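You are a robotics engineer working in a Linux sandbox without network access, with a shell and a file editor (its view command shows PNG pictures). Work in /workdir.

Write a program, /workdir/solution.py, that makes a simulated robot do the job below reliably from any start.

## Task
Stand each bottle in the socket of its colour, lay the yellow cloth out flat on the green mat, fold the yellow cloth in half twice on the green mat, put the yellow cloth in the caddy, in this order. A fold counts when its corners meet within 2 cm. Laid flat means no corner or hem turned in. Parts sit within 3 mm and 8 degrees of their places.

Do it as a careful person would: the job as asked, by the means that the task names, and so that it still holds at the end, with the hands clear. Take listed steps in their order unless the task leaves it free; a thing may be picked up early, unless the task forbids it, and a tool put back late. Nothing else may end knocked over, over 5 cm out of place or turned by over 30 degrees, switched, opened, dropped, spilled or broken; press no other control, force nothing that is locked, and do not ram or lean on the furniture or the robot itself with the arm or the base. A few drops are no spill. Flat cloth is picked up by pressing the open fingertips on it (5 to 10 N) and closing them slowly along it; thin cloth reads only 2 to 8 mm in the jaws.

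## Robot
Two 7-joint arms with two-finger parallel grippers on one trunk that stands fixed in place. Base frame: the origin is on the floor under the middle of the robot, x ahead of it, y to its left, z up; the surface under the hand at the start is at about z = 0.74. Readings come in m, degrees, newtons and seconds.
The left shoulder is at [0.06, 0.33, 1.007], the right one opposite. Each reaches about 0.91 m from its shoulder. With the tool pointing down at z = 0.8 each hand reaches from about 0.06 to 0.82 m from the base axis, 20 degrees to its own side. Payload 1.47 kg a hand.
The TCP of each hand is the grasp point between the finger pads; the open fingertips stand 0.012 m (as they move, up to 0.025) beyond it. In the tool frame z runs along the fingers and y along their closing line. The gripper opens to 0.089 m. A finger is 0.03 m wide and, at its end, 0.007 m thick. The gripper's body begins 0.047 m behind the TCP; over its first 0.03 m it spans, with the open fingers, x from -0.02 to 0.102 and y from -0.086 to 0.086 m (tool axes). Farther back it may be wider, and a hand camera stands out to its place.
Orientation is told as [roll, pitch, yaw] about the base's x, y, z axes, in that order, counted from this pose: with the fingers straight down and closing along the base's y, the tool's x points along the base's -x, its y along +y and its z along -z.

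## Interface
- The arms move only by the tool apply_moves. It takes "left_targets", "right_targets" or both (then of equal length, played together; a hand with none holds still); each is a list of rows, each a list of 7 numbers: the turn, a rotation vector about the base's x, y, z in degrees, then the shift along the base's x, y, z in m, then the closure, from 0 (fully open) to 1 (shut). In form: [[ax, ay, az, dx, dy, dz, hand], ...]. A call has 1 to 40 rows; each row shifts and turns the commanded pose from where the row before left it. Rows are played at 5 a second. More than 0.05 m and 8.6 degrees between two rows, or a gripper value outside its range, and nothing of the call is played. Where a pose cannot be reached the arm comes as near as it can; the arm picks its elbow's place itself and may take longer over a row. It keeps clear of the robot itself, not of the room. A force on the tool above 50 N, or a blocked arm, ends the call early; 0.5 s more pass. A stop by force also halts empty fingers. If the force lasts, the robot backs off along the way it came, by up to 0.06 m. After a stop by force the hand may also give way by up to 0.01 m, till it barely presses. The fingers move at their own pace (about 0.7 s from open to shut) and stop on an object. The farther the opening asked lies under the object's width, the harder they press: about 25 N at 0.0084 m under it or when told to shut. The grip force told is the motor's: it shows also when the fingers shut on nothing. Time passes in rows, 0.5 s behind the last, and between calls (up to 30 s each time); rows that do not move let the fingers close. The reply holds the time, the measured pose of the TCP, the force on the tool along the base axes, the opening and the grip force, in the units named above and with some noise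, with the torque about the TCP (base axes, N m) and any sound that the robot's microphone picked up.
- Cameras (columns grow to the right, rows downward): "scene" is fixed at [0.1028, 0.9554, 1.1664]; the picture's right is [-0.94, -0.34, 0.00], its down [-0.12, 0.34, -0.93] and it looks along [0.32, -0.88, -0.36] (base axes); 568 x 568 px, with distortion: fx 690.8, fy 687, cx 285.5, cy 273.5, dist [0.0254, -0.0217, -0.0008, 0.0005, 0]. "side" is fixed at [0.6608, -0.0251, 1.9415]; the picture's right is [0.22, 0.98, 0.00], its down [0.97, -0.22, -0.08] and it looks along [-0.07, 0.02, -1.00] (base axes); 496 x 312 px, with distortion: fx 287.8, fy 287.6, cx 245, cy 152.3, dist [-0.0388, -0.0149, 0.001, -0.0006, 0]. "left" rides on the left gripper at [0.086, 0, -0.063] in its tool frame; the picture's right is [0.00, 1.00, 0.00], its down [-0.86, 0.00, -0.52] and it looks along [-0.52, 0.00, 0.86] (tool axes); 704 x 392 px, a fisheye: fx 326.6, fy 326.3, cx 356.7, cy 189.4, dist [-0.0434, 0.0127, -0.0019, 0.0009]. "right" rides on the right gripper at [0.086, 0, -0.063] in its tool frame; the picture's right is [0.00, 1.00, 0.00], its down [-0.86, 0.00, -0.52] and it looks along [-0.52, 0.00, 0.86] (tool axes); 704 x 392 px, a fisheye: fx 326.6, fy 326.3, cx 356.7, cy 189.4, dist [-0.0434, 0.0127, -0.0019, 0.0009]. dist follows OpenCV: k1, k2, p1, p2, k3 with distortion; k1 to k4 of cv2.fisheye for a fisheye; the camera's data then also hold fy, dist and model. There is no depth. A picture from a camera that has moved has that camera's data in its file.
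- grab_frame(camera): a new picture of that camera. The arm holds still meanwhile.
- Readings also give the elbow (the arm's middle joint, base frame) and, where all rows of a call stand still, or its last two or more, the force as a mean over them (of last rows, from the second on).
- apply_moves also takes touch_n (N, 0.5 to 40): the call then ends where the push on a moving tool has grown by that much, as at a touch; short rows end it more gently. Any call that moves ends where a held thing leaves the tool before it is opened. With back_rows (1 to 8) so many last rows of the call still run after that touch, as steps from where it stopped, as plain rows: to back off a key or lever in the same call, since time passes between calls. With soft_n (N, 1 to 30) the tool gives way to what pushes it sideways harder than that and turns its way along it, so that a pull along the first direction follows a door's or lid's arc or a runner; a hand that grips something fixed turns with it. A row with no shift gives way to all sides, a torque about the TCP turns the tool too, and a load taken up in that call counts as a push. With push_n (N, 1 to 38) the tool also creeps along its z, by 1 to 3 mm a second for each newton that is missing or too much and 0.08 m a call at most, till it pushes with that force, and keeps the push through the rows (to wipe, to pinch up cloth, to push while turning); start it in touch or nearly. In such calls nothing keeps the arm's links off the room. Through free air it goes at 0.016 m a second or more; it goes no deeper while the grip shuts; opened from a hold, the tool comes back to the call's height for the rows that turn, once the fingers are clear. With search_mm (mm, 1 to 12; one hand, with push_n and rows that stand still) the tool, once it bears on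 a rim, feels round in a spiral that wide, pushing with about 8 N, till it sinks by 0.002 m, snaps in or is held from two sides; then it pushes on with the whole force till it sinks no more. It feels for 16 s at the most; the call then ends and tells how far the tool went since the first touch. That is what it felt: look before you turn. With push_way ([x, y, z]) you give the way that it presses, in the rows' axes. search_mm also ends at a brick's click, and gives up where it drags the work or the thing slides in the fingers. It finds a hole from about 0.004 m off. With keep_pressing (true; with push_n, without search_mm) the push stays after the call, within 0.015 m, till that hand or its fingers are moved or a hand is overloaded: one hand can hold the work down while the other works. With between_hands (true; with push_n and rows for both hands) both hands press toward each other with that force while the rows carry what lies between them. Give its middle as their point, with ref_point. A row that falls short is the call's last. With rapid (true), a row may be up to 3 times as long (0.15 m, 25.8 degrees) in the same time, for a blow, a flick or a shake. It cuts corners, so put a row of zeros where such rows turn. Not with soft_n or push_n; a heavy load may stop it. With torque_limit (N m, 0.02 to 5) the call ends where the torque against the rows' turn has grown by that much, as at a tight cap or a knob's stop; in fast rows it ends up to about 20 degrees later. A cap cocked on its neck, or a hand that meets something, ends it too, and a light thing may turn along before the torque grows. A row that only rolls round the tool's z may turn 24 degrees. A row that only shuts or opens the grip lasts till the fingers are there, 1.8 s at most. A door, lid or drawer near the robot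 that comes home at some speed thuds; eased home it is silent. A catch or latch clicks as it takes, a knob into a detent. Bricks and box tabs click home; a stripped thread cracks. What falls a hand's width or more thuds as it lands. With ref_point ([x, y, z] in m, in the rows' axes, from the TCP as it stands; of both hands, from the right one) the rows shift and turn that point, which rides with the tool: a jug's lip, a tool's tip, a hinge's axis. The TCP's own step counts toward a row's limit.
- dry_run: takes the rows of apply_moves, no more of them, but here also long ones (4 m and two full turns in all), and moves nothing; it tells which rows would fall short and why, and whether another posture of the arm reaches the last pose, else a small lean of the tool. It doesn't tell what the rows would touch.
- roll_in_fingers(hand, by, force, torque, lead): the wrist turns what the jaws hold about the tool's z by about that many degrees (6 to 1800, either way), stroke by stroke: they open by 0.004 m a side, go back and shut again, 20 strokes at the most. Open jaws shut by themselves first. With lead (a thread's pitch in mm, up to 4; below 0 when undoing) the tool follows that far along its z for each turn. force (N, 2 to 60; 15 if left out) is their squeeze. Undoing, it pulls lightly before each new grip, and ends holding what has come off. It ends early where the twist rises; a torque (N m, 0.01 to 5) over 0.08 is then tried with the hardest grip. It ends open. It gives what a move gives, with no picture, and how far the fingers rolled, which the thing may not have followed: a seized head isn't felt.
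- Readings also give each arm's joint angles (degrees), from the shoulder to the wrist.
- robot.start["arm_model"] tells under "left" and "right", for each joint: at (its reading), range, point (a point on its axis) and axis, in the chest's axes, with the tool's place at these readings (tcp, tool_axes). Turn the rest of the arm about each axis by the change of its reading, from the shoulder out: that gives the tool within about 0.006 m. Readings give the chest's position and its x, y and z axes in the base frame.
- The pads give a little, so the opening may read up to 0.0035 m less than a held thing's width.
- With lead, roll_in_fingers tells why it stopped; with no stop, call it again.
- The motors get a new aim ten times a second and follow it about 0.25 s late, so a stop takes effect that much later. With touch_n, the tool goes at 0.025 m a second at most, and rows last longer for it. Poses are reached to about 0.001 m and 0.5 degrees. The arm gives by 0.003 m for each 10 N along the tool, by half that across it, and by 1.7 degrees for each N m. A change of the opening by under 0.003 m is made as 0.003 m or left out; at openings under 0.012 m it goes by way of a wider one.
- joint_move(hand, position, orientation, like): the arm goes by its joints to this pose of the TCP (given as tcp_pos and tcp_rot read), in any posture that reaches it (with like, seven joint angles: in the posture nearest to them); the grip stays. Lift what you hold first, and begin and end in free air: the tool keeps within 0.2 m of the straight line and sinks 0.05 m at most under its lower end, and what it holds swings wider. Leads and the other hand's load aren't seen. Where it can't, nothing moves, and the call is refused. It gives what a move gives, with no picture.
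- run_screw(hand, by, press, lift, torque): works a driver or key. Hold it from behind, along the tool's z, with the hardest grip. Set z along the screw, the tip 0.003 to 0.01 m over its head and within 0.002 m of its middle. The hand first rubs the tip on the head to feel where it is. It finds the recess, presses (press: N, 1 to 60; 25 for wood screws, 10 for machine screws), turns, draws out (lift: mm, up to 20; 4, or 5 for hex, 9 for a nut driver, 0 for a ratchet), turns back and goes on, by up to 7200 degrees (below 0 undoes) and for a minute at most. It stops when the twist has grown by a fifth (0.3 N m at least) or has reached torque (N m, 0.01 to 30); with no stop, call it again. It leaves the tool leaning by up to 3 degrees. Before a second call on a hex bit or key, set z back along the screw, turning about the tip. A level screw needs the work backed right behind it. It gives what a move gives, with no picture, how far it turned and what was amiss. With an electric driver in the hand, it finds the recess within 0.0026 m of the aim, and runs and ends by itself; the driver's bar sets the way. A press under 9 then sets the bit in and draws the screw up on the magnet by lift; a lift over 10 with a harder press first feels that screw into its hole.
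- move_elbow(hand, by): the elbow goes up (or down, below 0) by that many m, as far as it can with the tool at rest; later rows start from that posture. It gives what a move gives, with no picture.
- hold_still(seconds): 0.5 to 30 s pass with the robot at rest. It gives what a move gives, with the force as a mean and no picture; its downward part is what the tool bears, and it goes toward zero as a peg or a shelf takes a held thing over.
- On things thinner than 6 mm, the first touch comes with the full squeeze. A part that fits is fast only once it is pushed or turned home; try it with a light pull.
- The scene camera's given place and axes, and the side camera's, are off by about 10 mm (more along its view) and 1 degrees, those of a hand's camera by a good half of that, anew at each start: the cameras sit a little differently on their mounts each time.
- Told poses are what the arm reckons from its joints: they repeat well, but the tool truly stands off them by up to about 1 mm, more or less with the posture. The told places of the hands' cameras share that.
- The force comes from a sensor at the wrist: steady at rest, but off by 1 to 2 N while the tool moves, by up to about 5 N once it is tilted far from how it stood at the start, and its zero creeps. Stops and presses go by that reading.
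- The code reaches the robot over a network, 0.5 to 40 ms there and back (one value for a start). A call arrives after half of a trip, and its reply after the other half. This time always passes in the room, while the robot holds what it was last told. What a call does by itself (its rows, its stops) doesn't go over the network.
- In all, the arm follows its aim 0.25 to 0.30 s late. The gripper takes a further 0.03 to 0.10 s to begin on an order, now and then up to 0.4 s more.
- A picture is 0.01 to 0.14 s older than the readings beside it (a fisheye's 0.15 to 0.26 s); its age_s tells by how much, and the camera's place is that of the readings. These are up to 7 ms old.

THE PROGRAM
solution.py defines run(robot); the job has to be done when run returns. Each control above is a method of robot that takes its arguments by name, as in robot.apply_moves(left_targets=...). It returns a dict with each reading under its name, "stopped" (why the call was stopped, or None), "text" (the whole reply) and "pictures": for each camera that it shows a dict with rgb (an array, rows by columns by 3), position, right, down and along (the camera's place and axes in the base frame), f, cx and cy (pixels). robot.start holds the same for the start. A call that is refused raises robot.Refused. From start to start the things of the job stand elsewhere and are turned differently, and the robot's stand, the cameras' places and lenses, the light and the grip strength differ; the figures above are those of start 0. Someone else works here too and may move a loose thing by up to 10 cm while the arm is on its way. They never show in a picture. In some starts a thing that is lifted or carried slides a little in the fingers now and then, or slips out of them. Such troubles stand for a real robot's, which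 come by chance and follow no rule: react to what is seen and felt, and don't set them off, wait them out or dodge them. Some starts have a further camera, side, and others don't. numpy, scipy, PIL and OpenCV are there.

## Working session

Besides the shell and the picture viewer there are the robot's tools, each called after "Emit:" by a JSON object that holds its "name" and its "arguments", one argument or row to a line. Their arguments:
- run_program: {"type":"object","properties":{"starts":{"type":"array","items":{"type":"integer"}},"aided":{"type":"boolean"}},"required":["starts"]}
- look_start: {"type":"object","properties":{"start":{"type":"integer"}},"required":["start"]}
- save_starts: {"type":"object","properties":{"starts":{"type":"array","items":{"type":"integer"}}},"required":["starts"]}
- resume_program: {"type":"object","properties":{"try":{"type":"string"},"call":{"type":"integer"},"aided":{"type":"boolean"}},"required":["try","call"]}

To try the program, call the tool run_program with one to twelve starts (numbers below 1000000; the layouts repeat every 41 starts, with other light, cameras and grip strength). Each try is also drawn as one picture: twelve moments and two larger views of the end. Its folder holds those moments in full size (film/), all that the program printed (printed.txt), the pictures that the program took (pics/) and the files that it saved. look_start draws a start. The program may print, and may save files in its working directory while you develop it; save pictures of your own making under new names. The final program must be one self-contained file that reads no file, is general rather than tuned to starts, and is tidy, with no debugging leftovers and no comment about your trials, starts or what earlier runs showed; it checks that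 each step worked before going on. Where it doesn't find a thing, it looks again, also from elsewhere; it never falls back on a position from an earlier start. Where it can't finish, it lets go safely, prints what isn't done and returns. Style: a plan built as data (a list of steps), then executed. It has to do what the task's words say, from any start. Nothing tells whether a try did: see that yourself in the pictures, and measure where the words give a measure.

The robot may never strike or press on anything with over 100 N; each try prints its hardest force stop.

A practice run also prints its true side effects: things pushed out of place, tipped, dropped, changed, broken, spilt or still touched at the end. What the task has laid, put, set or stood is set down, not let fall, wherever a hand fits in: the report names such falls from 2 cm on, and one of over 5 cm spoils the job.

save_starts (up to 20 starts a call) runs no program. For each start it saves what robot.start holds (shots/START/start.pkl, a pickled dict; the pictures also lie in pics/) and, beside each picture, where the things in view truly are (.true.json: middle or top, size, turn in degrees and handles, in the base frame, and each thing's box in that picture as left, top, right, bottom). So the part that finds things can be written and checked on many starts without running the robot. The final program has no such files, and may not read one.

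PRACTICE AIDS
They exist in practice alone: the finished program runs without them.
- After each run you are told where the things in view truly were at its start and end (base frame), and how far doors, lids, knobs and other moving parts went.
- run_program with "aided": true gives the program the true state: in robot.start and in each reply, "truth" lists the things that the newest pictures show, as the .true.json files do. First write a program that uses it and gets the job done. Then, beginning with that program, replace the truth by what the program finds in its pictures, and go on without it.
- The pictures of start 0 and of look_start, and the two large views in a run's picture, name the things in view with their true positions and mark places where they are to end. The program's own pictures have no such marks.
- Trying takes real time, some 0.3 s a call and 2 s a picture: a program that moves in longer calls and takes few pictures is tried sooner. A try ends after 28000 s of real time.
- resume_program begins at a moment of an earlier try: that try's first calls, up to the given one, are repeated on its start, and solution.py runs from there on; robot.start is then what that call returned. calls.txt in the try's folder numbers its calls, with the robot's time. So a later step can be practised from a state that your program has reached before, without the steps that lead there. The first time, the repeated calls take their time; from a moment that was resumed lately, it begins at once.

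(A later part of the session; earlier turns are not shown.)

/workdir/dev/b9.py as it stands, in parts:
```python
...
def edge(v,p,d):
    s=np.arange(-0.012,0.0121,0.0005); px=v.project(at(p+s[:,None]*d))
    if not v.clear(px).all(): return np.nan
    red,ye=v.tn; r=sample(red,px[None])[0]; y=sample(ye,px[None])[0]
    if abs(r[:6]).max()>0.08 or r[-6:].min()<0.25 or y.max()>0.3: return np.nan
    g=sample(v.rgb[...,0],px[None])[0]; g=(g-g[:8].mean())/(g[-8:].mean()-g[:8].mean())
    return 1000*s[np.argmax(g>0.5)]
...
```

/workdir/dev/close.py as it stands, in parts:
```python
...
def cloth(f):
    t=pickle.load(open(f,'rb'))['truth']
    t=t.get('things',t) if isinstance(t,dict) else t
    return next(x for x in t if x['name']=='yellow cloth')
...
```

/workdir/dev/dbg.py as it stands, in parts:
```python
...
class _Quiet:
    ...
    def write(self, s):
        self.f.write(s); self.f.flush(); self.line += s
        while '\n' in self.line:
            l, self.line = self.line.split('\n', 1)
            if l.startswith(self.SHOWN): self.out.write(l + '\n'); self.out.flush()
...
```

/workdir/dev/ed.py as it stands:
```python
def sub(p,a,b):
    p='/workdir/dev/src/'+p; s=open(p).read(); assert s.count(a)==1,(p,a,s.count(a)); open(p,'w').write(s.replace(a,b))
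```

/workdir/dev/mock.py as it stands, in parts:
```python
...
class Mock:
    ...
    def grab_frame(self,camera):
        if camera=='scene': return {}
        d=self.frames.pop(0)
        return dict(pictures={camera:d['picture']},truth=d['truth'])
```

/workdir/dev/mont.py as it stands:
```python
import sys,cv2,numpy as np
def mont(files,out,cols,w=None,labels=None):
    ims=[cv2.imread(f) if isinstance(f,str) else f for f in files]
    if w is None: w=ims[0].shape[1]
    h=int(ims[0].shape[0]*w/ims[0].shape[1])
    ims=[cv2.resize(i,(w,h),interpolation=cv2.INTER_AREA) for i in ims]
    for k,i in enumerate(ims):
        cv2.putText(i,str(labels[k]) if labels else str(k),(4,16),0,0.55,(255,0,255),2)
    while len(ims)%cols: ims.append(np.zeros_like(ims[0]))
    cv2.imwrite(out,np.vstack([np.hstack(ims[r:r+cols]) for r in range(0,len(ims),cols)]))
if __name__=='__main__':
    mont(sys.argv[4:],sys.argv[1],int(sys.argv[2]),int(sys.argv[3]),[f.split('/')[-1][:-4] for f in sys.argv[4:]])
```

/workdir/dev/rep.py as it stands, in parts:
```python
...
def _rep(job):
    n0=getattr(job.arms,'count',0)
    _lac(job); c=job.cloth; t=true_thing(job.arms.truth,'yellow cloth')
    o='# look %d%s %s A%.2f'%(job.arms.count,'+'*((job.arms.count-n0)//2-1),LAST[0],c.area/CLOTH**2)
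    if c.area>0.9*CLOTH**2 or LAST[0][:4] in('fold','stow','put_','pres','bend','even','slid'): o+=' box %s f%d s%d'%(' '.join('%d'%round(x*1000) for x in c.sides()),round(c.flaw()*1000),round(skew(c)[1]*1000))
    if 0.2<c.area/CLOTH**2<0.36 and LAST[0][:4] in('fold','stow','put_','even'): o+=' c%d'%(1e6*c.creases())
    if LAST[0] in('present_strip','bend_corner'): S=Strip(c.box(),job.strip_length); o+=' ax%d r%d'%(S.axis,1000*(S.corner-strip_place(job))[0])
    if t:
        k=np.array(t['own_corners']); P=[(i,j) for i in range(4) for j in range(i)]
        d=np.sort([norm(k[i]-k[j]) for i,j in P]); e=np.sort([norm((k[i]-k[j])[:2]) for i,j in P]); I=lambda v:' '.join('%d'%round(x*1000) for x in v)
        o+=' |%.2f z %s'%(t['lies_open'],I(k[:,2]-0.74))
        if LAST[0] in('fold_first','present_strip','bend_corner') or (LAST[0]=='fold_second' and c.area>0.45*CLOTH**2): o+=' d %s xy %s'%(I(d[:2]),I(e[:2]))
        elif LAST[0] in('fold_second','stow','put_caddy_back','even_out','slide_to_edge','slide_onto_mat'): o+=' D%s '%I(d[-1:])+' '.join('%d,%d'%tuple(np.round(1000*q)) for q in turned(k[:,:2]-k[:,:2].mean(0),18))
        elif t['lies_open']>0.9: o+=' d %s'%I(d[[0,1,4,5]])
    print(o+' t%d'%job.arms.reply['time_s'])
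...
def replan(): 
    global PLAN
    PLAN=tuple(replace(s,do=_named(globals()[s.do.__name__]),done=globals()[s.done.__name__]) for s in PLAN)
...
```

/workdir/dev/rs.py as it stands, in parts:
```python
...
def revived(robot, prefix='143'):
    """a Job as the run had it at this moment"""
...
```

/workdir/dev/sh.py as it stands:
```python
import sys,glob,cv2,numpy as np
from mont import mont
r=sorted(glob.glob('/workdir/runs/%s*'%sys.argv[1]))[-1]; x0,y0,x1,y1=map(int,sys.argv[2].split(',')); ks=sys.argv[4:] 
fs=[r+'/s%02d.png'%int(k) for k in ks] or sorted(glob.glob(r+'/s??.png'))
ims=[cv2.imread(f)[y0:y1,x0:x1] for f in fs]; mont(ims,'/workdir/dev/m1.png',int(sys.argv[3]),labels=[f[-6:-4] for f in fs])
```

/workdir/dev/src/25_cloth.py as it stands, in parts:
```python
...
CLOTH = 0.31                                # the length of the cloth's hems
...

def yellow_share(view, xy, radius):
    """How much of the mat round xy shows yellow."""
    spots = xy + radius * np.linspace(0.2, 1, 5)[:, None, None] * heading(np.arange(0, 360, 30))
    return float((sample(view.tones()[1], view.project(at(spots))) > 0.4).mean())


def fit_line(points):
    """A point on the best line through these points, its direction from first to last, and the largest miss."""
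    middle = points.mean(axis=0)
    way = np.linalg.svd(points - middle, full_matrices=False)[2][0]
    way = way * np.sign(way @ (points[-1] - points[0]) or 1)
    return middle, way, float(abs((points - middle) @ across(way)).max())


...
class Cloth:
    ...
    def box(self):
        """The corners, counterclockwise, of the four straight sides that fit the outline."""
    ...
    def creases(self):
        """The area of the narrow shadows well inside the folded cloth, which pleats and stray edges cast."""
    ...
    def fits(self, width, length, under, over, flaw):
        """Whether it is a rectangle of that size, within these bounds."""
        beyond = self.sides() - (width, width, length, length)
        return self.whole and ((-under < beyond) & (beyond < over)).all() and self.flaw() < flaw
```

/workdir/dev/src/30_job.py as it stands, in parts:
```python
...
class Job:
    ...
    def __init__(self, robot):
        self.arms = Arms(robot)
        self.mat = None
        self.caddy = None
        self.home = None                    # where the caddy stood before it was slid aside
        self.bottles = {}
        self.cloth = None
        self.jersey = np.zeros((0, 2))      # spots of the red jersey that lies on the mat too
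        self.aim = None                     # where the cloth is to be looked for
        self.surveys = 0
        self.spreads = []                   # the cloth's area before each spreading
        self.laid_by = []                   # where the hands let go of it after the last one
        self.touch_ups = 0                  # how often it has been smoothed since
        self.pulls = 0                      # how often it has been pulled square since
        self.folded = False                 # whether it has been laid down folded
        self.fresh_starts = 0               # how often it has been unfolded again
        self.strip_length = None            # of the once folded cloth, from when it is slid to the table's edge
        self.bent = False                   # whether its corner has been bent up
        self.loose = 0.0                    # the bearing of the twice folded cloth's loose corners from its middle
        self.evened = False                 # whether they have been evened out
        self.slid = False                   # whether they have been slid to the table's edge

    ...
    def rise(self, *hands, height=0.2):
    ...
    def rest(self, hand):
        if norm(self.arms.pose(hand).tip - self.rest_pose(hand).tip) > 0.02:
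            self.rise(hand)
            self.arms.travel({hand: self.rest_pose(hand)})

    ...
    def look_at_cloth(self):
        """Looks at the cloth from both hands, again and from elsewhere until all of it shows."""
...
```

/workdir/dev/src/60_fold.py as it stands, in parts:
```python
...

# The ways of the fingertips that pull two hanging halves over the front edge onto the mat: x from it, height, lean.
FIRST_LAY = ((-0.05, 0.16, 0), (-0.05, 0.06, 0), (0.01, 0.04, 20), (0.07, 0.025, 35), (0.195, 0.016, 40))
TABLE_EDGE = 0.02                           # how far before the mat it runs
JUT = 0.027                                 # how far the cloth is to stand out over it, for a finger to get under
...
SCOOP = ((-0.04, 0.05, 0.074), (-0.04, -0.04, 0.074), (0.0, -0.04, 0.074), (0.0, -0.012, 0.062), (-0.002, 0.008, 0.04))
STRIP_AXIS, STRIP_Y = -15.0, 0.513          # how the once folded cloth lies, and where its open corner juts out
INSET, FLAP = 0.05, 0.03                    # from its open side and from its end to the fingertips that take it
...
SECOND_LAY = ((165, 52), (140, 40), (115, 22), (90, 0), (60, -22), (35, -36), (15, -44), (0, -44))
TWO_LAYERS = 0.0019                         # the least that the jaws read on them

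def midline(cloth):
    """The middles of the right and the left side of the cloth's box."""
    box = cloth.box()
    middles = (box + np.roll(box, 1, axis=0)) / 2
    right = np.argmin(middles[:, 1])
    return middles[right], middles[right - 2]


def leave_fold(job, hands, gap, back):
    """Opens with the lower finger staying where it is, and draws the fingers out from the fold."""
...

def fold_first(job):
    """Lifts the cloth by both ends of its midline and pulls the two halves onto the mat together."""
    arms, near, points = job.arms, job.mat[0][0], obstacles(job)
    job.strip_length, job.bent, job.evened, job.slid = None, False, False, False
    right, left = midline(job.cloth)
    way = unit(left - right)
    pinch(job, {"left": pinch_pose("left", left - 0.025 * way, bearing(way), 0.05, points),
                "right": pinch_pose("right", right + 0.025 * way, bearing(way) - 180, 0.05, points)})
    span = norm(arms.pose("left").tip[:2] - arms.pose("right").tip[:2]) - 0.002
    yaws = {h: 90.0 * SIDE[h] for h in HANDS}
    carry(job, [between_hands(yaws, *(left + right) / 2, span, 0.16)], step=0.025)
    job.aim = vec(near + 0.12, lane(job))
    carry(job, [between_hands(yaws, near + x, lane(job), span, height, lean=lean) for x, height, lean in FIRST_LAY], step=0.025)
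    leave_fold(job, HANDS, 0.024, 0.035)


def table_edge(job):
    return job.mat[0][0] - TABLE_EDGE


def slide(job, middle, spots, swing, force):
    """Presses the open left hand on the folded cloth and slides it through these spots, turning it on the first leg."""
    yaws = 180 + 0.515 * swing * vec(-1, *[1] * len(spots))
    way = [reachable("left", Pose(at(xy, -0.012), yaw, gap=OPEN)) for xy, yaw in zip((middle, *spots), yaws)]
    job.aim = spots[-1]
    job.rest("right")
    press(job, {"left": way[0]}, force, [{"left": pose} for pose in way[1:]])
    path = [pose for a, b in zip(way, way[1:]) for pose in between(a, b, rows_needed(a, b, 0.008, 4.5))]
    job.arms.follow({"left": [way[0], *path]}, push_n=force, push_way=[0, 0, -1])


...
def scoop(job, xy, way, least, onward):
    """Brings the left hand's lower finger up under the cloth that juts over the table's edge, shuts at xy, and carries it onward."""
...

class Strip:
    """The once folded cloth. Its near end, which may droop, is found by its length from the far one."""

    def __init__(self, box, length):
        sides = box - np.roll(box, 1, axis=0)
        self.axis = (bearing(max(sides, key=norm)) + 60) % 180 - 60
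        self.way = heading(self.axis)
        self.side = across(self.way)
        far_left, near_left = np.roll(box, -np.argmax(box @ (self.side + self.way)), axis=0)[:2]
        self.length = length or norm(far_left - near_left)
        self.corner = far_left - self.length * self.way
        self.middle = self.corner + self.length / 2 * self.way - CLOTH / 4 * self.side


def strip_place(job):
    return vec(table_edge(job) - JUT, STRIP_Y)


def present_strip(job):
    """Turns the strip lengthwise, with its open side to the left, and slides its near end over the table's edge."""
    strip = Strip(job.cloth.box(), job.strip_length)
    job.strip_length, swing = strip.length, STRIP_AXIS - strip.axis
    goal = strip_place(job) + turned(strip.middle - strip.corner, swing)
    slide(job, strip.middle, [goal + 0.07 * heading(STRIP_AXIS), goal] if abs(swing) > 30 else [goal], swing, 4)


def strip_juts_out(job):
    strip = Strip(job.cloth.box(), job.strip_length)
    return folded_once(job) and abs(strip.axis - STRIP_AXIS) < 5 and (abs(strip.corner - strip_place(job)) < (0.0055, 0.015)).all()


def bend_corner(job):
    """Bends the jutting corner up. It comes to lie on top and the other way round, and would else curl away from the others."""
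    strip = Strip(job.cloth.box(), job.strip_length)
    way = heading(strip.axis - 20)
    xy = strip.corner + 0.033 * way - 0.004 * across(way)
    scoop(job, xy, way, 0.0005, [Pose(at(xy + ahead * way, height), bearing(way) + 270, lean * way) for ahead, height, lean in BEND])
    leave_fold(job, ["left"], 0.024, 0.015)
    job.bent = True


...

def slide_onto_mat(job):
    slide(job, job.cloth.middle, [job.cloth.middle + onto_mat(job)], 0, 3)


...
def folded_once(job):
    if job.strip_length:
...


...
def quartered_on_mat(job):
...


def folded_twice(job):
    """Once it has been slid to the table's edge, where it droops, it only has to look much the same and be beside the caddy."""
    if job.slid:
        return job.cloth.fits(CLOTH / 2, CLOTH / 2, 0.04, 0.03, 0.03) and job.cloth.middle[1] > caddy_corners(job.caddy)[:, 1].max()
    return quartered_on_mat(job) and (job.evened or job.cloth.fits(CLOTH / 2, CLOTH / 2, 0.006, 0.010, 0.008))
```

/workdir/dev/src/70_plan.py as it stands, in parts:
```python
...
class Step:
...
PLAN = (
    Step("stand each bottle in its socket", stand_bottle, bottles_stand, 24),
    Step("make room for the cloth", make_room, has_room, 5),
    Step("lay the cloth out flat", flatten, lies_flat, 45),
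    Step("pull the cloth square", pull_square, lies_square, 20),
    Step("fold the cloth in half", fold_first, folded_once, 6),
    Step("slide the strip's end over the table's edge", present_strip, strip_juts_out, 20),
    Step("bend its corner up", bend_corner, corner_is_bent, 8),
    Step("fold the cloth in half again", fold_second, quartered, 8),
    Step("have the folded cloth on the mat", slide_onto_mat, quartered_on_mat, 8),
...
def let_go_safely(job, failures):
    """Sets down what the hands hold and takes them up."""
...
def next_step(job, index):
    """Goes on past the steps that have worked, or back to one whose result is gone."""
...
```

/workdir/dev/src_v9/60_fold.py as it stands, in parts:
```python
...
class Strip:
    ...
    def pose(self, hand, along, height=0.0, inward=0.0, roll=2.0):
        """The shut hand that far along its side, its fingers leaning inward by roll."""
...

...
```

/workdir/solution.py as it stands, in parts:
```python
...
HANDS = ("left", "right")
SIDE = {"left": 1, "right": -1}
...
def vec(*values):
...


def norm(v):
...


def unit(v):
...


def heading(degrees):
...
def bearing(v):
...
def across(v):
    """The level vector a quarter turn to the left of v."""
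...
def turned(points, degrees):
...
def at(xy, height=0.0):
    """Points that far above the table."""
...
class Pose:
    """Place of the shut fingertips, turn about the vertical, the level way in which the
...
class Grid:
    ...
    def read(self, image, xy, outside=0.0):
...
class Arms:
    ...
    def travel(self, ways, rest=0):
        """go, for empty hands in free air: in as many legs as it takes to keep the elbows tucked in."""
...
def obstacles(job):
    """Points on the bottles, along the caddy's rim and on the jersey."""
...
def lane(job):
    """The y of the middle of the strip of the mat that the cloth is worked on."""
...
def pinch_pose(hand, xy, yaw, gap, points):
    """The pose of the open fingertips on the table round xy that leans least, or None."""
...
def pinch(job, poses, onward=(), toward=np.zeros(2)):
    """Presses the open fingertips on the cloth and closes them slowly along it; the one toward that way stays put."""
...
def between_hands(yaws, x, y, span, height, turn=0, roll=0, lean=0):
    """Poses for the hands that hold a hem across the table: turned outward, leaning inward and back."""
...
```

```bash
cd /workdir/dev; cp -r src src_v10; sed -n '/^def scoop/,/^class Strip/p' ../runs/157*/solution.py; cat > p1.py <<'E'
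from ed import sub
import re
s=open('src/60_fold.py').read()
def cut(a,b,new):
    global s
    i=s.index(a); j=s.index(b,i); s=s[:i]+new+s[j:]
cut("# The ways of the fingertips that pull two hanging","TABLE_EDGE",
"""# The ways of the fingertips that draw two hanging halves onto the mat: x from its near edge, height, lean.
# Toward the robot, so that the far corners, which curl up from being held, come to lie inside the second fold.
FIRST_LAY = ((0.32, 0.16, 5), (0.29, 0.128, 15), (0.235, 0.08, 25), (0.18, 0.04, 30), (0.095, 0.016, 34))
""")
cut("STRIP_AXIS, STRIP_Y","TWO_LAYERS","""STRIP_AXIS, STRIP_Y = -20.0, 0.465          # how the once folded cloth is to lie, and where its end is taken
INSET, FLAP = 0.06, 0.028                   # from its open side and from its end to the fingertips that take it
# Their way that lays that end over: the angle at which the lifted half stands, lean.
SECOND_LAY = ((165, 52), (140, 40), (115, 22), (90, 0), (60, -22), (35, -34), (15, -40), (0, -40))
""")
cut("def fold_first(job):","def table_edge",'''def fold_first(job):
    """Lifts the cloth by both ends of its midline and draws the two halves onto the mat together."""
    arms, near, points = job.arms, job.mat[0][0], obstacles(job)
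    job.strip_length, job.evened, job.slid = None, False, False
    right, left = midline(job.cloth)
    way, yaws = unit(left - right), {h: 90.0 * SIDE[h] for h in HANDS}

    def stations(span):
        lay = [between_hands(yaws, near + x, lane(job), span, height, lean=-lean) for x, height, lean in FIRST_LAY]
        return [between_hands(yaws, *(left + right) / 2, span, 0.16), *lay]

    pinch(job, {"left": pinch_pose("left", left - 0.025 * way, bearing(way), 0.05, points),
                "right": pinch_pose("right", right + 0.025 * way, bearing(way) - 180, 0.05, points)}, stations(CLOTH - 0.05))
    lifted, hanging, *lay = stations(norm(arms.pose("left").tip[:2] - arms.pose("right").tip[:2]) - 0.002)
    job.aim = vec(near + 0.17, lane(job))
    carry(job, [lifted, hanging], step=0.025, rest=2)
    carry(job, lay, step=0.018)
    leave_fold(job, HANDS, 0.024, 0.035)


''')
s=s.replace('''    job.rest("right")
    job.rise("left")
    arms.travel({"left": poses[0].shifted''','''    job.rest("right")
    job.rest("left")
    arms.travel({"left": poses[0].shifted''')
cut("class Strip:","def slide_onto_mat",'''class Strip:
    """The once folded cloth. The place to take its near end, which may droop, is found by its length from the far one."""

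    def __init__(self, box, length):
        sides = box - np.roll(box, 1, axis=0)
        self.axis = (bearing(max(sides, key=norm)) + 135) % 180 - 135
        self.way = heading(self.axis)
        side = across(self.way)
        far_left, near_left = np.roll(box, -np.argmax(box @ (side + self.way)), axis=0)[:2]
        self.length = length or norm(far_left - near_left)
        self.end = far_left - self.length * self.way - INSET * side
        self.middle = far_left - self.length / 2 * self.way - CLOTH / 4 * side


def strip_place(job):
    return vec(table_edge(job) - JUT, STRIP_Y)


def present_strip(job):
    """Turns the strip lengthwise, with its open side to the left, and slides its near end over the table's edge."""
    strip = Strip(job.cloth.box(), job.strip_length)
    job.strip_length, swing = strip.length, STRIP_AXIS - strip.axis
    goal = strip_place(job) + turned(strip.middle - strip.end, swing)
    slide(job, strip.middle, [goal + 0.07 * heading(STRIP_AXIS), goal] if abs(swing) > 30 else [goal], swing, 4)


def strip_juts_out(job):
    strip = Strip(job.cloth.box(), job.strip_length)
    return folded_once(job) and abs(strip.axis - STRIP_AXIS) < 6 and (abs(strip.end - strip_place(job)) < (0.006, 0.015)).all()


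def fold_second(job):
    """Takes the strip's near end by its faces and lays it on the far one."""
    strip = Strip(job.cloth.box(), job.strip_length)
    hinge, radius, lay = strip.end + strip.length / 2 * strip.way, strip.length / 2 - FLAP, []
    for angle, lean in SECOND_LAY:
        along, height = radius * heading(angle) * (0.48 + 0.5 / abs(heading(angle)).sum() if angle else 1)
        lay.append(Pose(at(hinge + along * strip.way, 0.012 + height), strip.axis + 270, lean * strip.way))
    scoop(job, hinge - radius * strip.way, strip.way, TWO_LAYERS, lay)
    job.aim, job.loose = strip.middle + CLOTH / 4 * strip.way, strip.axis + 45
    leave_fold(job, ["left"], 0.024, 0.035)


''')
s=s.replace('''    return quartered_on_mat(job) and (job.evened or job.cloth.fits(CLOTH / 2, CLOTH / 2, 0.006, 0.010, 0.008))''',
'''    neat = job.cloth.fits(CLOTH / 2, CLOTH / 2, 0.006, 0.010, 0.008) and job.cloth.creases() < 0.0002
    return quartered_on_mat(job) and (neat or job.evened)''')
open('src/60_fold.py','w').write(s)
sub('70_plan.py','''    Step("bend its corner up", bend_corner, corner_is_bent, 8),\n''','')
sub('30_job.py','''        self.bent = False                   # whether its corner has been bent up\n''','')
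s=open('src/25_cloth.py').read(); cut("def yellow_share","def fit_line",""); open('src/25_cloth.py','w').write(s)
r=open('rep.py').read().replace("(S.corner-strip_place(job))","(S.end-strip_place(job))"); open('rep.py','w').write(r)
E
python3 p1.py; grep -n yellow_share src/*.py dbg.py; cat > e6.py <<'E'
SH=[0]
def zs(job,tag,cam='scene'):
    r=job.arms.robot.grab_frame(camera=cam); SH[0]+=1; cv2.imwrite('s%02d.png'%SH[0],r['pictures'][cam]['rgb'][...,::-1])
_carry=carry
def carry(job,st,**o):
    if LAST[0]=='fold_first' and len(st)==4:
        for s in st: zs(job,'w'); _carry(job,[s],**o)
    else: _carry(job,st,**o)
    if LAST[0] in('fold_first','stow'): zs(job,'w')
def run(robot):
    replan(); job=revived(robot,'145'); index=3; job.pulls=3; job.touch_ups=6; bad=0
    for _ in range(11):
        index=next_step(job,index)
        if index<4 or index==len(PLAN) or bad>1: break
        try: PLAN[index].do(job)
        except Trouble as e: bad+=1; print('# ',open('log.txt').read().split('\n')[-3][-200:]); let_go_safely(job,(Trouble,robot.Refused))
        job.look_at_cloth(); zs(job,'l')
    print('# end',index)
E
./mk.sh dev/rep.py dev/rs.py dev/e6.py; python3 -c "import ast;ast.parse(open('/workdir/solution.py').read())"
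```

```text
def scoop(job, xy, way, least):
    """Brings the left hand's lower finger up under the cloth that juts over the table's edge, slides it on to xy, and shuts."""
    arms = job.arms
    spot = xy + way * (table_edge(job) - 0.004 - 0.015 * abs(way[1]) - xy[0]) / way[0]
    poses = [lower_tip(at(spot + ahead * way, height), way, gap) for ahead, height, gap in SCOOP]
    job.rest("right")
    job.rise("left")
    arms.travel({"left": poses[0].shifted(0.05 * UP)})
    arms.tuck("left", poses)
    arms.go({"left": poses[0]})
    arms.go({"left": poses[1:3]}, step=0.006, touch_n=6)
    arms.go({"left": poses[3:] + [lower_tip(at(xy, 0.008), way, gap) for gap in (0.04, 0.016)]}, step=0.006)
    arms.set_gap(["left"], 0.0)
    if arms.gap("left") < least:
        arms.set_gap(["left"], 0.03)
        arms.go({"left": [lower_tip(at(spot - 0.04 * way, height), way, 0.03) for height in (0.008, 0.06)]}, step=0.01)
        raise Trouble("the fingers did not get all layers")


class Strip:
```

Emit:
{"name": "resume_program", "arguments": {
  "try": "145_start159",
  "call": 206,
  "aided": true
}}

```text
start 159: the program ran to its end; ended at 557 s after 114 calls; force stops 0; side effects: none; picture: runs/159_start159/film.png
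truly, at the start (base frame, m): bike wash bottle middle [0.515, 0.004, 0.803], turned 68.0 degrees; wet lube bottle middle [0.521, -0.074, 0.799], turned 81.0 degrees; chain cleaner bottle middle [0.508, -0.148, 0.798], turned 94.0 degrees; dry lube bottle middle [0.406, -0.146, 0.799], turned 108.0 degrees; frame polish bottle middle [0.416, -0.075, 0.794], turned 108.0 degrees; tyre sealant bottle middle [0.409, 0.006, 0.801], turned 108.0 degrees; yellow cloth middle [0.495, 0.326, 0.759], its own corners [[0.512, 0.181, 0.741], [0.522, 0.33, 0.741], [0.385, 0.42, 0.741], [0.606, 0.359, 0.741]], 32% lying open; green mat top [0.56, 0.125, 0.74], turned -90.0 degrees; caddy top [0.456, -0.07, 0.744], turned 88.0 degrees; folded red jersey middle [0.455, -0.375, 0.771], turned -89.0 degrees; folded red jersey middle [0.465, -0.37, 0.75], turned -91.0 degrees; care caddy middle [0.422, -0.035, 0.755], turned 88.0 degrees
truly, at the end (base frame, m): bike wash bottle middle [0.309, -0.187, 0.803], turned 69.0 degrees; wet lube bottle middle [0.312, -0.109, 0.799], turned 81.0 degrees; chain cleaner bottle middle [0.316, -0.032, 0.798], turned 94.0 degrees; dry lube bottle middle [0.317, 0.052, 0.799], turned 108.0 degrees; frame polish bottle middle [0.413, 0.049, 0.794], turned 108.0 degrees; tyre sealant bottle middle [0.514, 0.044, 0.801], turned 108.0 degrees; yellow cloth middle [0.39, 0.395, 0.74], its own corners [[0.261, 0.512, 0.744], [0.559, 0.413, 0.741], [0.563, 0.419, 0.746], [0.269, 0.497, 0.766]], 50% lying open; green mat top [0.56, 0.125, 0.74], turned -90.0 degrees; caddy top [0.457, -0.108, 0.744], turned 88.0 degrees; new bearing middle [0.588, 0.613, 0.762], turned -90.0 degrees; scrap tin middle [0.675, 0.575, 0.754], turned -90.0 degrees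; care caddy middle [0.424, -0.072, 0.755], turned 88.0 degrees
# look 2 fold_first A0.53 box 153 164 318 322 f6 s4 |0.53 z 1 1 5 20 d 11 21 xy 9 10 t421
# look 4 present_strip A0.49 box 160 173 259 325 f8 s58 ax-18 r-2 |0.51 z 0 1 6 17 d 10 18 xy 6 9 t446
# TROUBLE fold_second stopped in row 8 (left hand): the arm was blocked (hand on something o t476
#  0.7532] y252 l[52.0, -17.0] F[-7.5, 0.1, 3.3] g40.6 b[0.35 1.3 ] p[0.36 1.3 ]  stopped in row 8 (left hand): the arm was blocked (hand on something outside); the commanded pose is now the measured one
# look 6 fold_second A0.47 box 160 190 221 320 f31 s89 |0.48 z -9 1 6 16 d 9 30 xy 7 16 t497
# look 8 present_strip A0.49 box 161 172 262 322 f16 s61 ax-18 r-5 |0.50 z 7 1 7 28 d 9 27 xy 7 17 t513
# TROUBLE fold_second stopped in row 8 (left hand): the arm was blocked (arm near the robot' t539
#  .7575] y251 l[53.0, -18.0] F[-1.4, -1.1, 2.2] g40.2 b[0.36 1.3 ] p[0.37 1.3 ]  stopped in row 8 (left hand): the arm was blocked (arm near the robot's body); the commanded pose is now the measured one
# look 10 fold_second A0.49 box 161 171 258 322 f14 s59 |0.50 z 4 1 6 26 d 9 28 xy 7 17 t556
# end 6
```

```bash
cd /workdir; sed -n '/== fold_second/,/# TROUBLE/p' runs/159*/log.txt | cut -c1-260 | head -40; echo; sed -n '/presented/,/2 held/p' runs/157*/log.txt | cut -c1-220; cd dev; python3 sh.py 159_start159 0,130,568,568 4
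```

```text
== fold_second call? 446.5
   . tuck right [-72.0, -42.0, 111.0, 68.0, 22.0, 79.0, 50.0] [-70.0, -46.0, 103.0, 68.0, 29.0, 81.0, 46.0] [[0.03, -0.11, 1.2], [0.07, -0.16, 1.27]] t447.9 r1 
   . n14 t451.3 r3 r[0.2699, -0.3193, 0.9992] y-180 l[0.0, 0.0] F[-0.1, 0.6, 0.1] g88.5 b[-0.37  1.22] p[-0.38  1.22] 
   . n4 t452.7 r1 l[0.3593, 0.4595, 0.9804] y180 l[0.0, 0.0] F[0.5, 0.5, 0.1] g88.9 b[0.47 1.25] p[0.48 1.25] 
   . tuck left [52.0, -59.0, -51.0, 134.0, -42.0, 92.0, 18.0] [43.0, -51.0, -48.0, 136.0, -35.0, 85.0, 11.0] [[-0.06, 0.5, 1.22], [-0.07, 0.42, 1.27]] t453.9 r1 
   . n6 t456.2 r2 l[0.3096, 0.4586, 0.9274] y213 l[24.0, -8.0] F[0.5, -0.1, 0.0] g80.7 b[0.36 1.16] p[0.36 1.16] 
   . n2 t457.3 r1 l[0.2925, 0.4578, 0.9098] y224 l[33.0, -11.0] F[0.7, -0.1, -0.2] g80.7 b[0.31 1.11] p[0.31 1.11] 
   . n1 t458.8 r1 l[0.2842, 0.4582, 0.9013] y229 l[37.0, -12.0] F[0.6, 0.1, 0.2] g78.0 b[0.27 1.1 ] p[0.27 1.09] 
   . n1 t459.8 r1 l[0.2758, 0.4573, 0.8918] y235 l[41.0, -14.0] F[0.3, -0.2, -0.1] g78.0 b[0.24 1.08] p[0.24 1.08] 
   . n1 t460.7 r1 l[0.2671, 0.4573, 0.8835] y240 l[45.0, -15.0] F[0.9, -0.1, 0.4] g78.0 b[0.21 1.08] p[0.21 1.08] 
   . n1 t462.2 r1 l[0.2593, 0.4569, 0.8741] y246 l[49.0, -16.0] F[0.9, 0.0, 0.0] g74.9 b[0.19 1.08] p[0.19 1.08] 
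   . n1 t463.1 r1 l[0.2506, 0.457, 0.8656] y251 l[53.0, -18.0] F[0.2, 0.1, 0.1] g74.9 b[0.17 1.09] p[0.17 1.09] 
   . tuck left [-43.0, -91.0, -94.0, 179.0, -42.0, 68.0, 17.0] [-126.0, -45.0, 34.0, 175.0, 63.0, 97.0, -61.0] [[0.19, 0.2, 1.25], [0.27, 0.22, 1.21]] t466.8 r5 
   . n2 t468.2 r2 l[0.2507, 0.4571, 0.8165] y252 l[53.0, -18.0] F[0.4, 0.1, 0.3] g74.9 b[0.27 1.28] p[0.27 1.25] 
   . n23 t474.1 r6 l[0.2883, 0.4449, 0.7247] y251 l[53.0, -18.0] F[0.3, -0.1, -0.1] g74.9 b[0.42 1.29] p[0.42 1.29] 
   . n13 t476.3 r8 l[0.2778, 0.4479, 0.7532] y252 l[52.0, -17.0] F[-7.5, 0.1, 3.3] g40.6 b[0.35 1.3 ] p[0.36 1.3 ]  stopped in row 8 (left hand): the arm was blocked (hand on something outside); the commanded pose is now the measured one
# TROUBLE fold_second stopped in row 8 (left hand): the arm was blocked (hand on something o t476
== fold_second call? 513.2
   . n14 t516.9 r5 r[0.2693, -0.3211, 0.9992] y-180 l[0.0, 0.0] F[0.3, 0.3, 0.1] g88.9 b[-0.39  1.22] p[-0.4   1.22] 
   . n4 t518.3 r1 l[0.3596, 0.4604, 0.9798] y180 l[-0.0, -0.0] F[0.6, 0.6, -0.1] g88.9 b[0.43 1.27] p[0.43 1.27] 
   . n6 t520.3 r2 l[0.3098, 0.4592, 0.9273] y213 l[24.0, -8.0] F[0.4, 0.1, 0.5] g81.5 b[0.37 1.15] p[0.37 1.15] 
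   . n2 t522.0 r2 l[0.2926, 0.4588, 0.9103] y224 l[33.0, -11.0] F[0.8, 0.3, 0.4] g78.4 b[0.32 1.11] p[0.31 1.11] 
   . n1 t522.9 r2 l[0.2845, 0.4585, 0.9014] y230 l[37.0, -12.0] F[0.3, -0.2, 0.4] g78.4 b[0.28 1.09] p[0.28 1.09] 
   . n1 t523.8 r2 l[0.2766, 0.4579, 0.8926] y235 l[41.0, -14.0] F[0.7, 0.2, 0.1] g78.4 b[0.24 1.08] p[0.24 1.07] 
   . n1 t524.7 r2 l[0.2678, 0.4582, 0.8834] y240 l[45.0, -15.0] F[0.5, 0.2, 0.4] g75.7 b[0.22 1.07] p[0.21 1.07] 
   . n1 t525.6 r2 l[0.26, 0.4586, 0.8755] y246 l[49.0, -16.0] F[0.7, 0.1, 0.1] g75.7 b[0.19 1.07] p[0.19 1.07] 
   . tuck left [-37.0, -96.0, -88.0, 179.0, -44.0, 68.0, 21.0] [-120.0, -54.0, 33.0, 175.0, 65.0, 99.0, -59.0] [[0.19, 0.16, 1.22], [0.28, 0.18, 1.17]] t528.8 r5 
   . n1 t529.7 r1 l[0.252, 0.4585, 0.8666] y251 l[53.0, -18.0] F[0.8, 0.3, 0.1] g75.7 b[0.22 1.21] p[0.22 1.21] 
   . n2 t531.5 r1 l[0.2506, 0.4579, 0.8156] y251 l[53.0, -18.0] F[0.5, 0.3, 0.5] g75.7 b[0.27 1.28] p[0.27 1.25] 
   . n22 t537.3 r6 l[0.288, 0.4455, 0.7253] y252 l[53.0, -18.0] F[0.8, 0.2, 0.1] g75.7 b[0.42 1.29] p[0.42 1.29] 
   . n12 t539.7 r8 l[0.2772, 0.4488, 0.7575] y251 l[53.0, -18.0] F[-1.4, -1.1, 2.2] g40.2 b[0.36 1.3 ] p[0.37 1.3 ]  stopped in row 8 (left hand): the arm was blocked (arm near the robot's body); the commanded pose is now the measured one
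# TROUBLE fold_second stopped in row 8 (left hand): the arm was blocked (arm near the robot' t539

#  1 presented g13.7 0,58,2 313,54,5 313,55,4 -1,58,0 [-0.6, -0.1, -1.2] [ 33. -62. -48. 130. -41.  77.  -2.]
   . n14 t632.1 r4 r[0.271, -0.3199, 1.0001] y-180 l[0.0, 0.0] F[0.5, -0.5, 0.1] g88.8 b[-0.37  1.22] p[-0.38  1.22] 
   . tuck left [33.0, -62.0, -48.0, 130.0, -41.0, 77.0, -2.0] [37.0, -65.0, -48.0, 130.0, -44.0, 80.0, 0.0] [[-0.12, 0.51, 1.16], [-0.13, 0.44, 1.23]] t633.1 r1 
   . n5 t634.7 r1 l[0.3198, 0.5181, 0.9721] y212 l[36.0, -9.0] F[-1.2, -0.1, -2.0] g41.3 b[0.37 1.13] p[0.38 1.13] 
   . n2 t635.8 r1 l[0.2964, 0.5003, 0.9362] y224 l[41.0, -13.0] F[-0.4, 0.4, -2.5] g52.0 b[0.32 1.09] p[0.32 1.09] 
   . n1 t637.3 r2 l[0.2853, 0.4907, 0.9184] y230 l[44.0, -14.0] F[-0.8, 0.4, -2.3] g58.0 b[0.29 1.08] p[0.29 1.08] 
   . n1 t638.7 r1 l[0.2739, 0.482, 0.9005] y237 l[47.0, -16.0] F[-0.8, 0.2, -2.4] g63.1 b[0.26 1.07] p[0.26 1.07] 
   . n1 t639.7 r1 l[0.2621, 0.4723, 0.8829] y243 l[50.0, -18.0] F[-0.6, 0.3, -2.8] g67.9 b[0.23 1.07] p[0.22 1.07] 
   . n1 t641.1 r2 l[0.2504, 0.4635, 0.8654] y249 l[52.0, -20.0] F[-1.0, 0.2, -2.7] g74.0 b[0.2  1.08] p[0.2  1.08] 
   . tuck left [-37.0, -93.0, -95.0, 176.0, -43.0, 69.0, 19.0] [-113.0, -37.0, 22.0, 173.0, 58.0, 87.0, -58.0] [[0.13, 0.21, 1.27], [0.22, 0.22, 1.25]] t644.3 r4 
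   . n2 t645.3 r1 l[0.2507, 0.4641, 0.8156] y249 l[53.0, -20.0] F[-0.6, 0.2, -2.3] g74.0 b[0.28 1.28] p[0.28 1.28] 
   . n22 t651.1 r6 l[0.2878, 0.45, 0.725] y250 l[52.0, -20.0] F[-1.1, 0.3, -2.6] g74.0 b[0.43 1.29] p[0.42 1.29] 
   . n14 t654.4 r12 l[0.2765, 0.4545, 0.7549] y250 l[52.0, -19.0] F[-1.0, 0.3, -2.2] g16.1 b[0.37 1.3 ] p[0.37 1.3 ] 
   . n1 t655.4 r4 l[0.2765, 0.4546, 0.7549] y250 l[52.0, -19.0] F[-0.9, 0.1, -2.5] g2.9 b[0.37 1.3 ] p[0.37 1.3 ] 
# shut 2.9
#  2 held g2.9 2,53,17 313,54,5 313,55,3 2,40,5 [-0.9, 0.1, -2.5] [-109.    2.   32.  171.   77.   56.  -81.]
```

View /workdir/dev/m1.png

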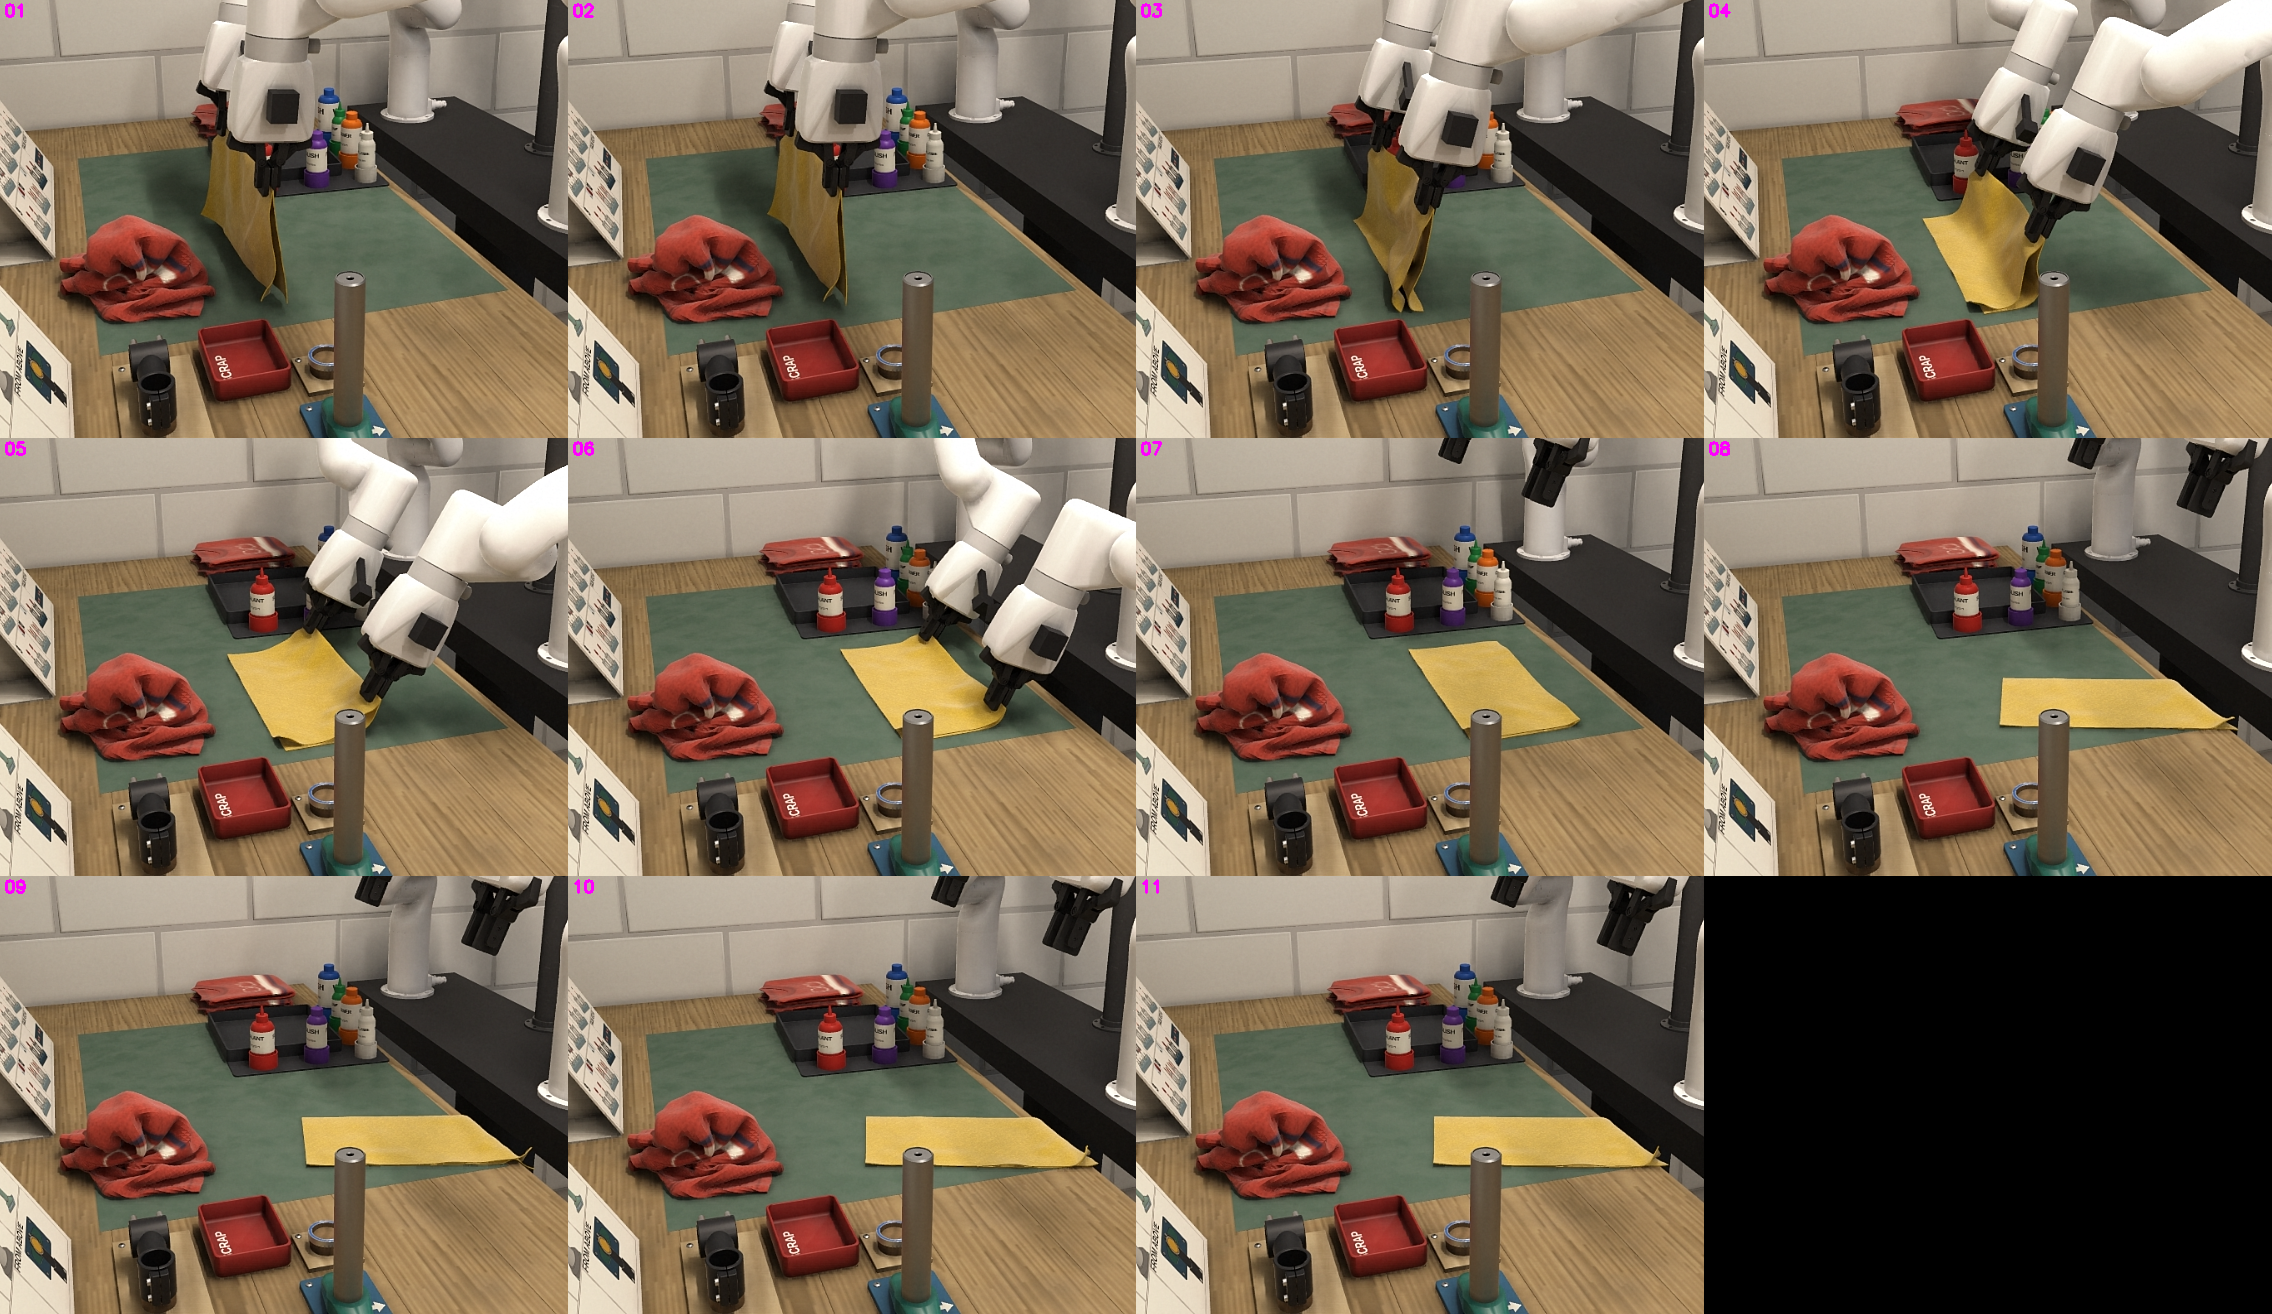

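```bash
cd /workdir/dev; python3 - <<'E'
from ed import sub
sub('60_fold.py','STRIP_AXIS, STRIP_Y = -20.0, 0.465 ','STRIP_AXIS, STRIP_Y = -22.0, 0.505 ')
sub('60_fold.py','abs(strip.axis - STRIP_AXIS) < 6 and','abs(strip.axis - STRIP_AXIS) < 5.5 and')
s=open('e6.py').read()
s=s.replace("""    if LAST[0]=='fold_first' and len(st)==4:
        for s in st: zs(job,'w'); _carry(job,[s],**o)
    else: _carry(job,st,**o)
    if LAST[0] in('fold_first','stow'): zs(job,'w')""","""    _carry(job,st,**o)
    if LAST[0] in('fold_second','stow'): zs(job,'w')""").replace("bad>1","bad>0")
open('e6.py','w').write(s)
E
./mk.sh dev/rep.py dev/rs.py dev/e6.py
```

```text
(no output)
```

Emit:
{"name": "resume_program", "arguments": {
  "try": "145_start159",
  "call": 206,
  "aided": true
}}

```text
start 159: the program ran to its end; ended at 633 s after 142 calls; force stops 0; side effects: none; picture: runs/160_start159/film.png
truly, at the start (base frame, m): bike wash bottle middle [0.515, 0.004, 0.803], turned 68.0 degrees; wet lube bottle middle [0.521, -0.074, 0.799], turned 81.0 degrees; chain cleaner bottle middle [0.508, -0.148, 0.798], turned 94.0 degrees; dry lube bottle middle [0.406, -0.146, 0.799], turned 108.0 degrees; frame polish bottle middle [0.416, -0.075, 0.794], turned 108.0 degrees; tyre sealant bottle middle [0.409, 0.006, 0.801], turned 108.0 degrees; yellow cloth middle [0.495, 0.326, 0.759], its own corners [[0.512, 0.181, 0.741], [0.522, 0.33, 0.741], [0.385, 0.42, 0.741], [0.606, 0.359, 0.741]], 32% lying open; green mat top [0.56, 0.125, 0.74], turned -90.0 degrees; caddy top [0.456, -0.07, 0.744], turned 88.0 degrees; folded red jersey middle [0.455, -0.375, 0.771], turned -89.0 degrees; folded red jersey middle [0.465, -0.37, 0.75], turned -91.0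 degrees; care caddy middle [0.422, -0.035, 0.755], turned 88.0 degrees
truly, at the end (base frame, m): bike wash bottle middle [0.308, -0.147, 0.803], turned 68.0 degrees; wet lube bottle middle [0.313, -0.07, 0.799], turned 80.0 degrees; chain cleaner bottle middle [0.318, 0.008, 0.798], turned 93.0 degrees; dry lube bottle middle [0.321, 0.091, 0.799], turned 107.0 degrees; frame polish bottle middle [0.416, 0.087, 0.794], turned 107.0 degrees; tyre sealant bottle middle [0.517, 0.08, 0.801], turned 107.0 degrees; yellow cloth middle [0.468, -0.05, 0.748], its own corners [[0.552, 0.008, 0.755], [0.554, 0.007, 0.745], [0.56, 0.01, 0.747], [0.552, 0.01, 0.748]], 26% lying open; green mat top [0.56, 0.125, 0.74], turned -90.0 degrees; caddy top [0.458, -0.071, 0.744], turned 87.0 degrees; folded red jersey middle [0.455, -0.375, 0.771], turned -89.0 degrees; folded red jersey middle [0.465, -0.37, 0.75], turned -91.0 degrees; care caddy middle [0.425, -0.035, 0.755], turned 87.0 degrees
# look 2 fold_first A0.54 box 158 161 313 327 f8 s4 |0.52 z 1 1 6 20 d 12 22 xy 11 11 t414
# look 4 present_strip A0.50 box 160 175 258 331 f12 s56 ax-20 r-3 |0.51 z 1 1 6 18 d 12 19 xy 9 11 t439
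# shut 2.7
# look 6 fold_second A0.27 box 158 160 160 165 f6 s5 c0 |0.27 z 9 1 3 4 D10 -1,-1 -3,-3 6,2 -2,2 t501
# look 8 slide_to_edge A0.26 box 152 155 161 165 f12 s7 |0.26 z -1 -13 -13 -11 D14 -2,-1 5,-2 -3,6 0,-3 t535
# shut 4.3
# look 12 stow A0.27 box 155 158 163 165 f13 s13 c0 |0.26 z 15 5 7 8 D11 -2,-1 0,-3 5,3 -3,1 t606
# shut 3.9
# look 16 put_caddy_back A0.27 box 156 157 164 167 f10 s14 c0 |0.26 z 15 5 7 8 D11 -2,-1 0,-2 5,3 -3,0 t632
# end 12
```

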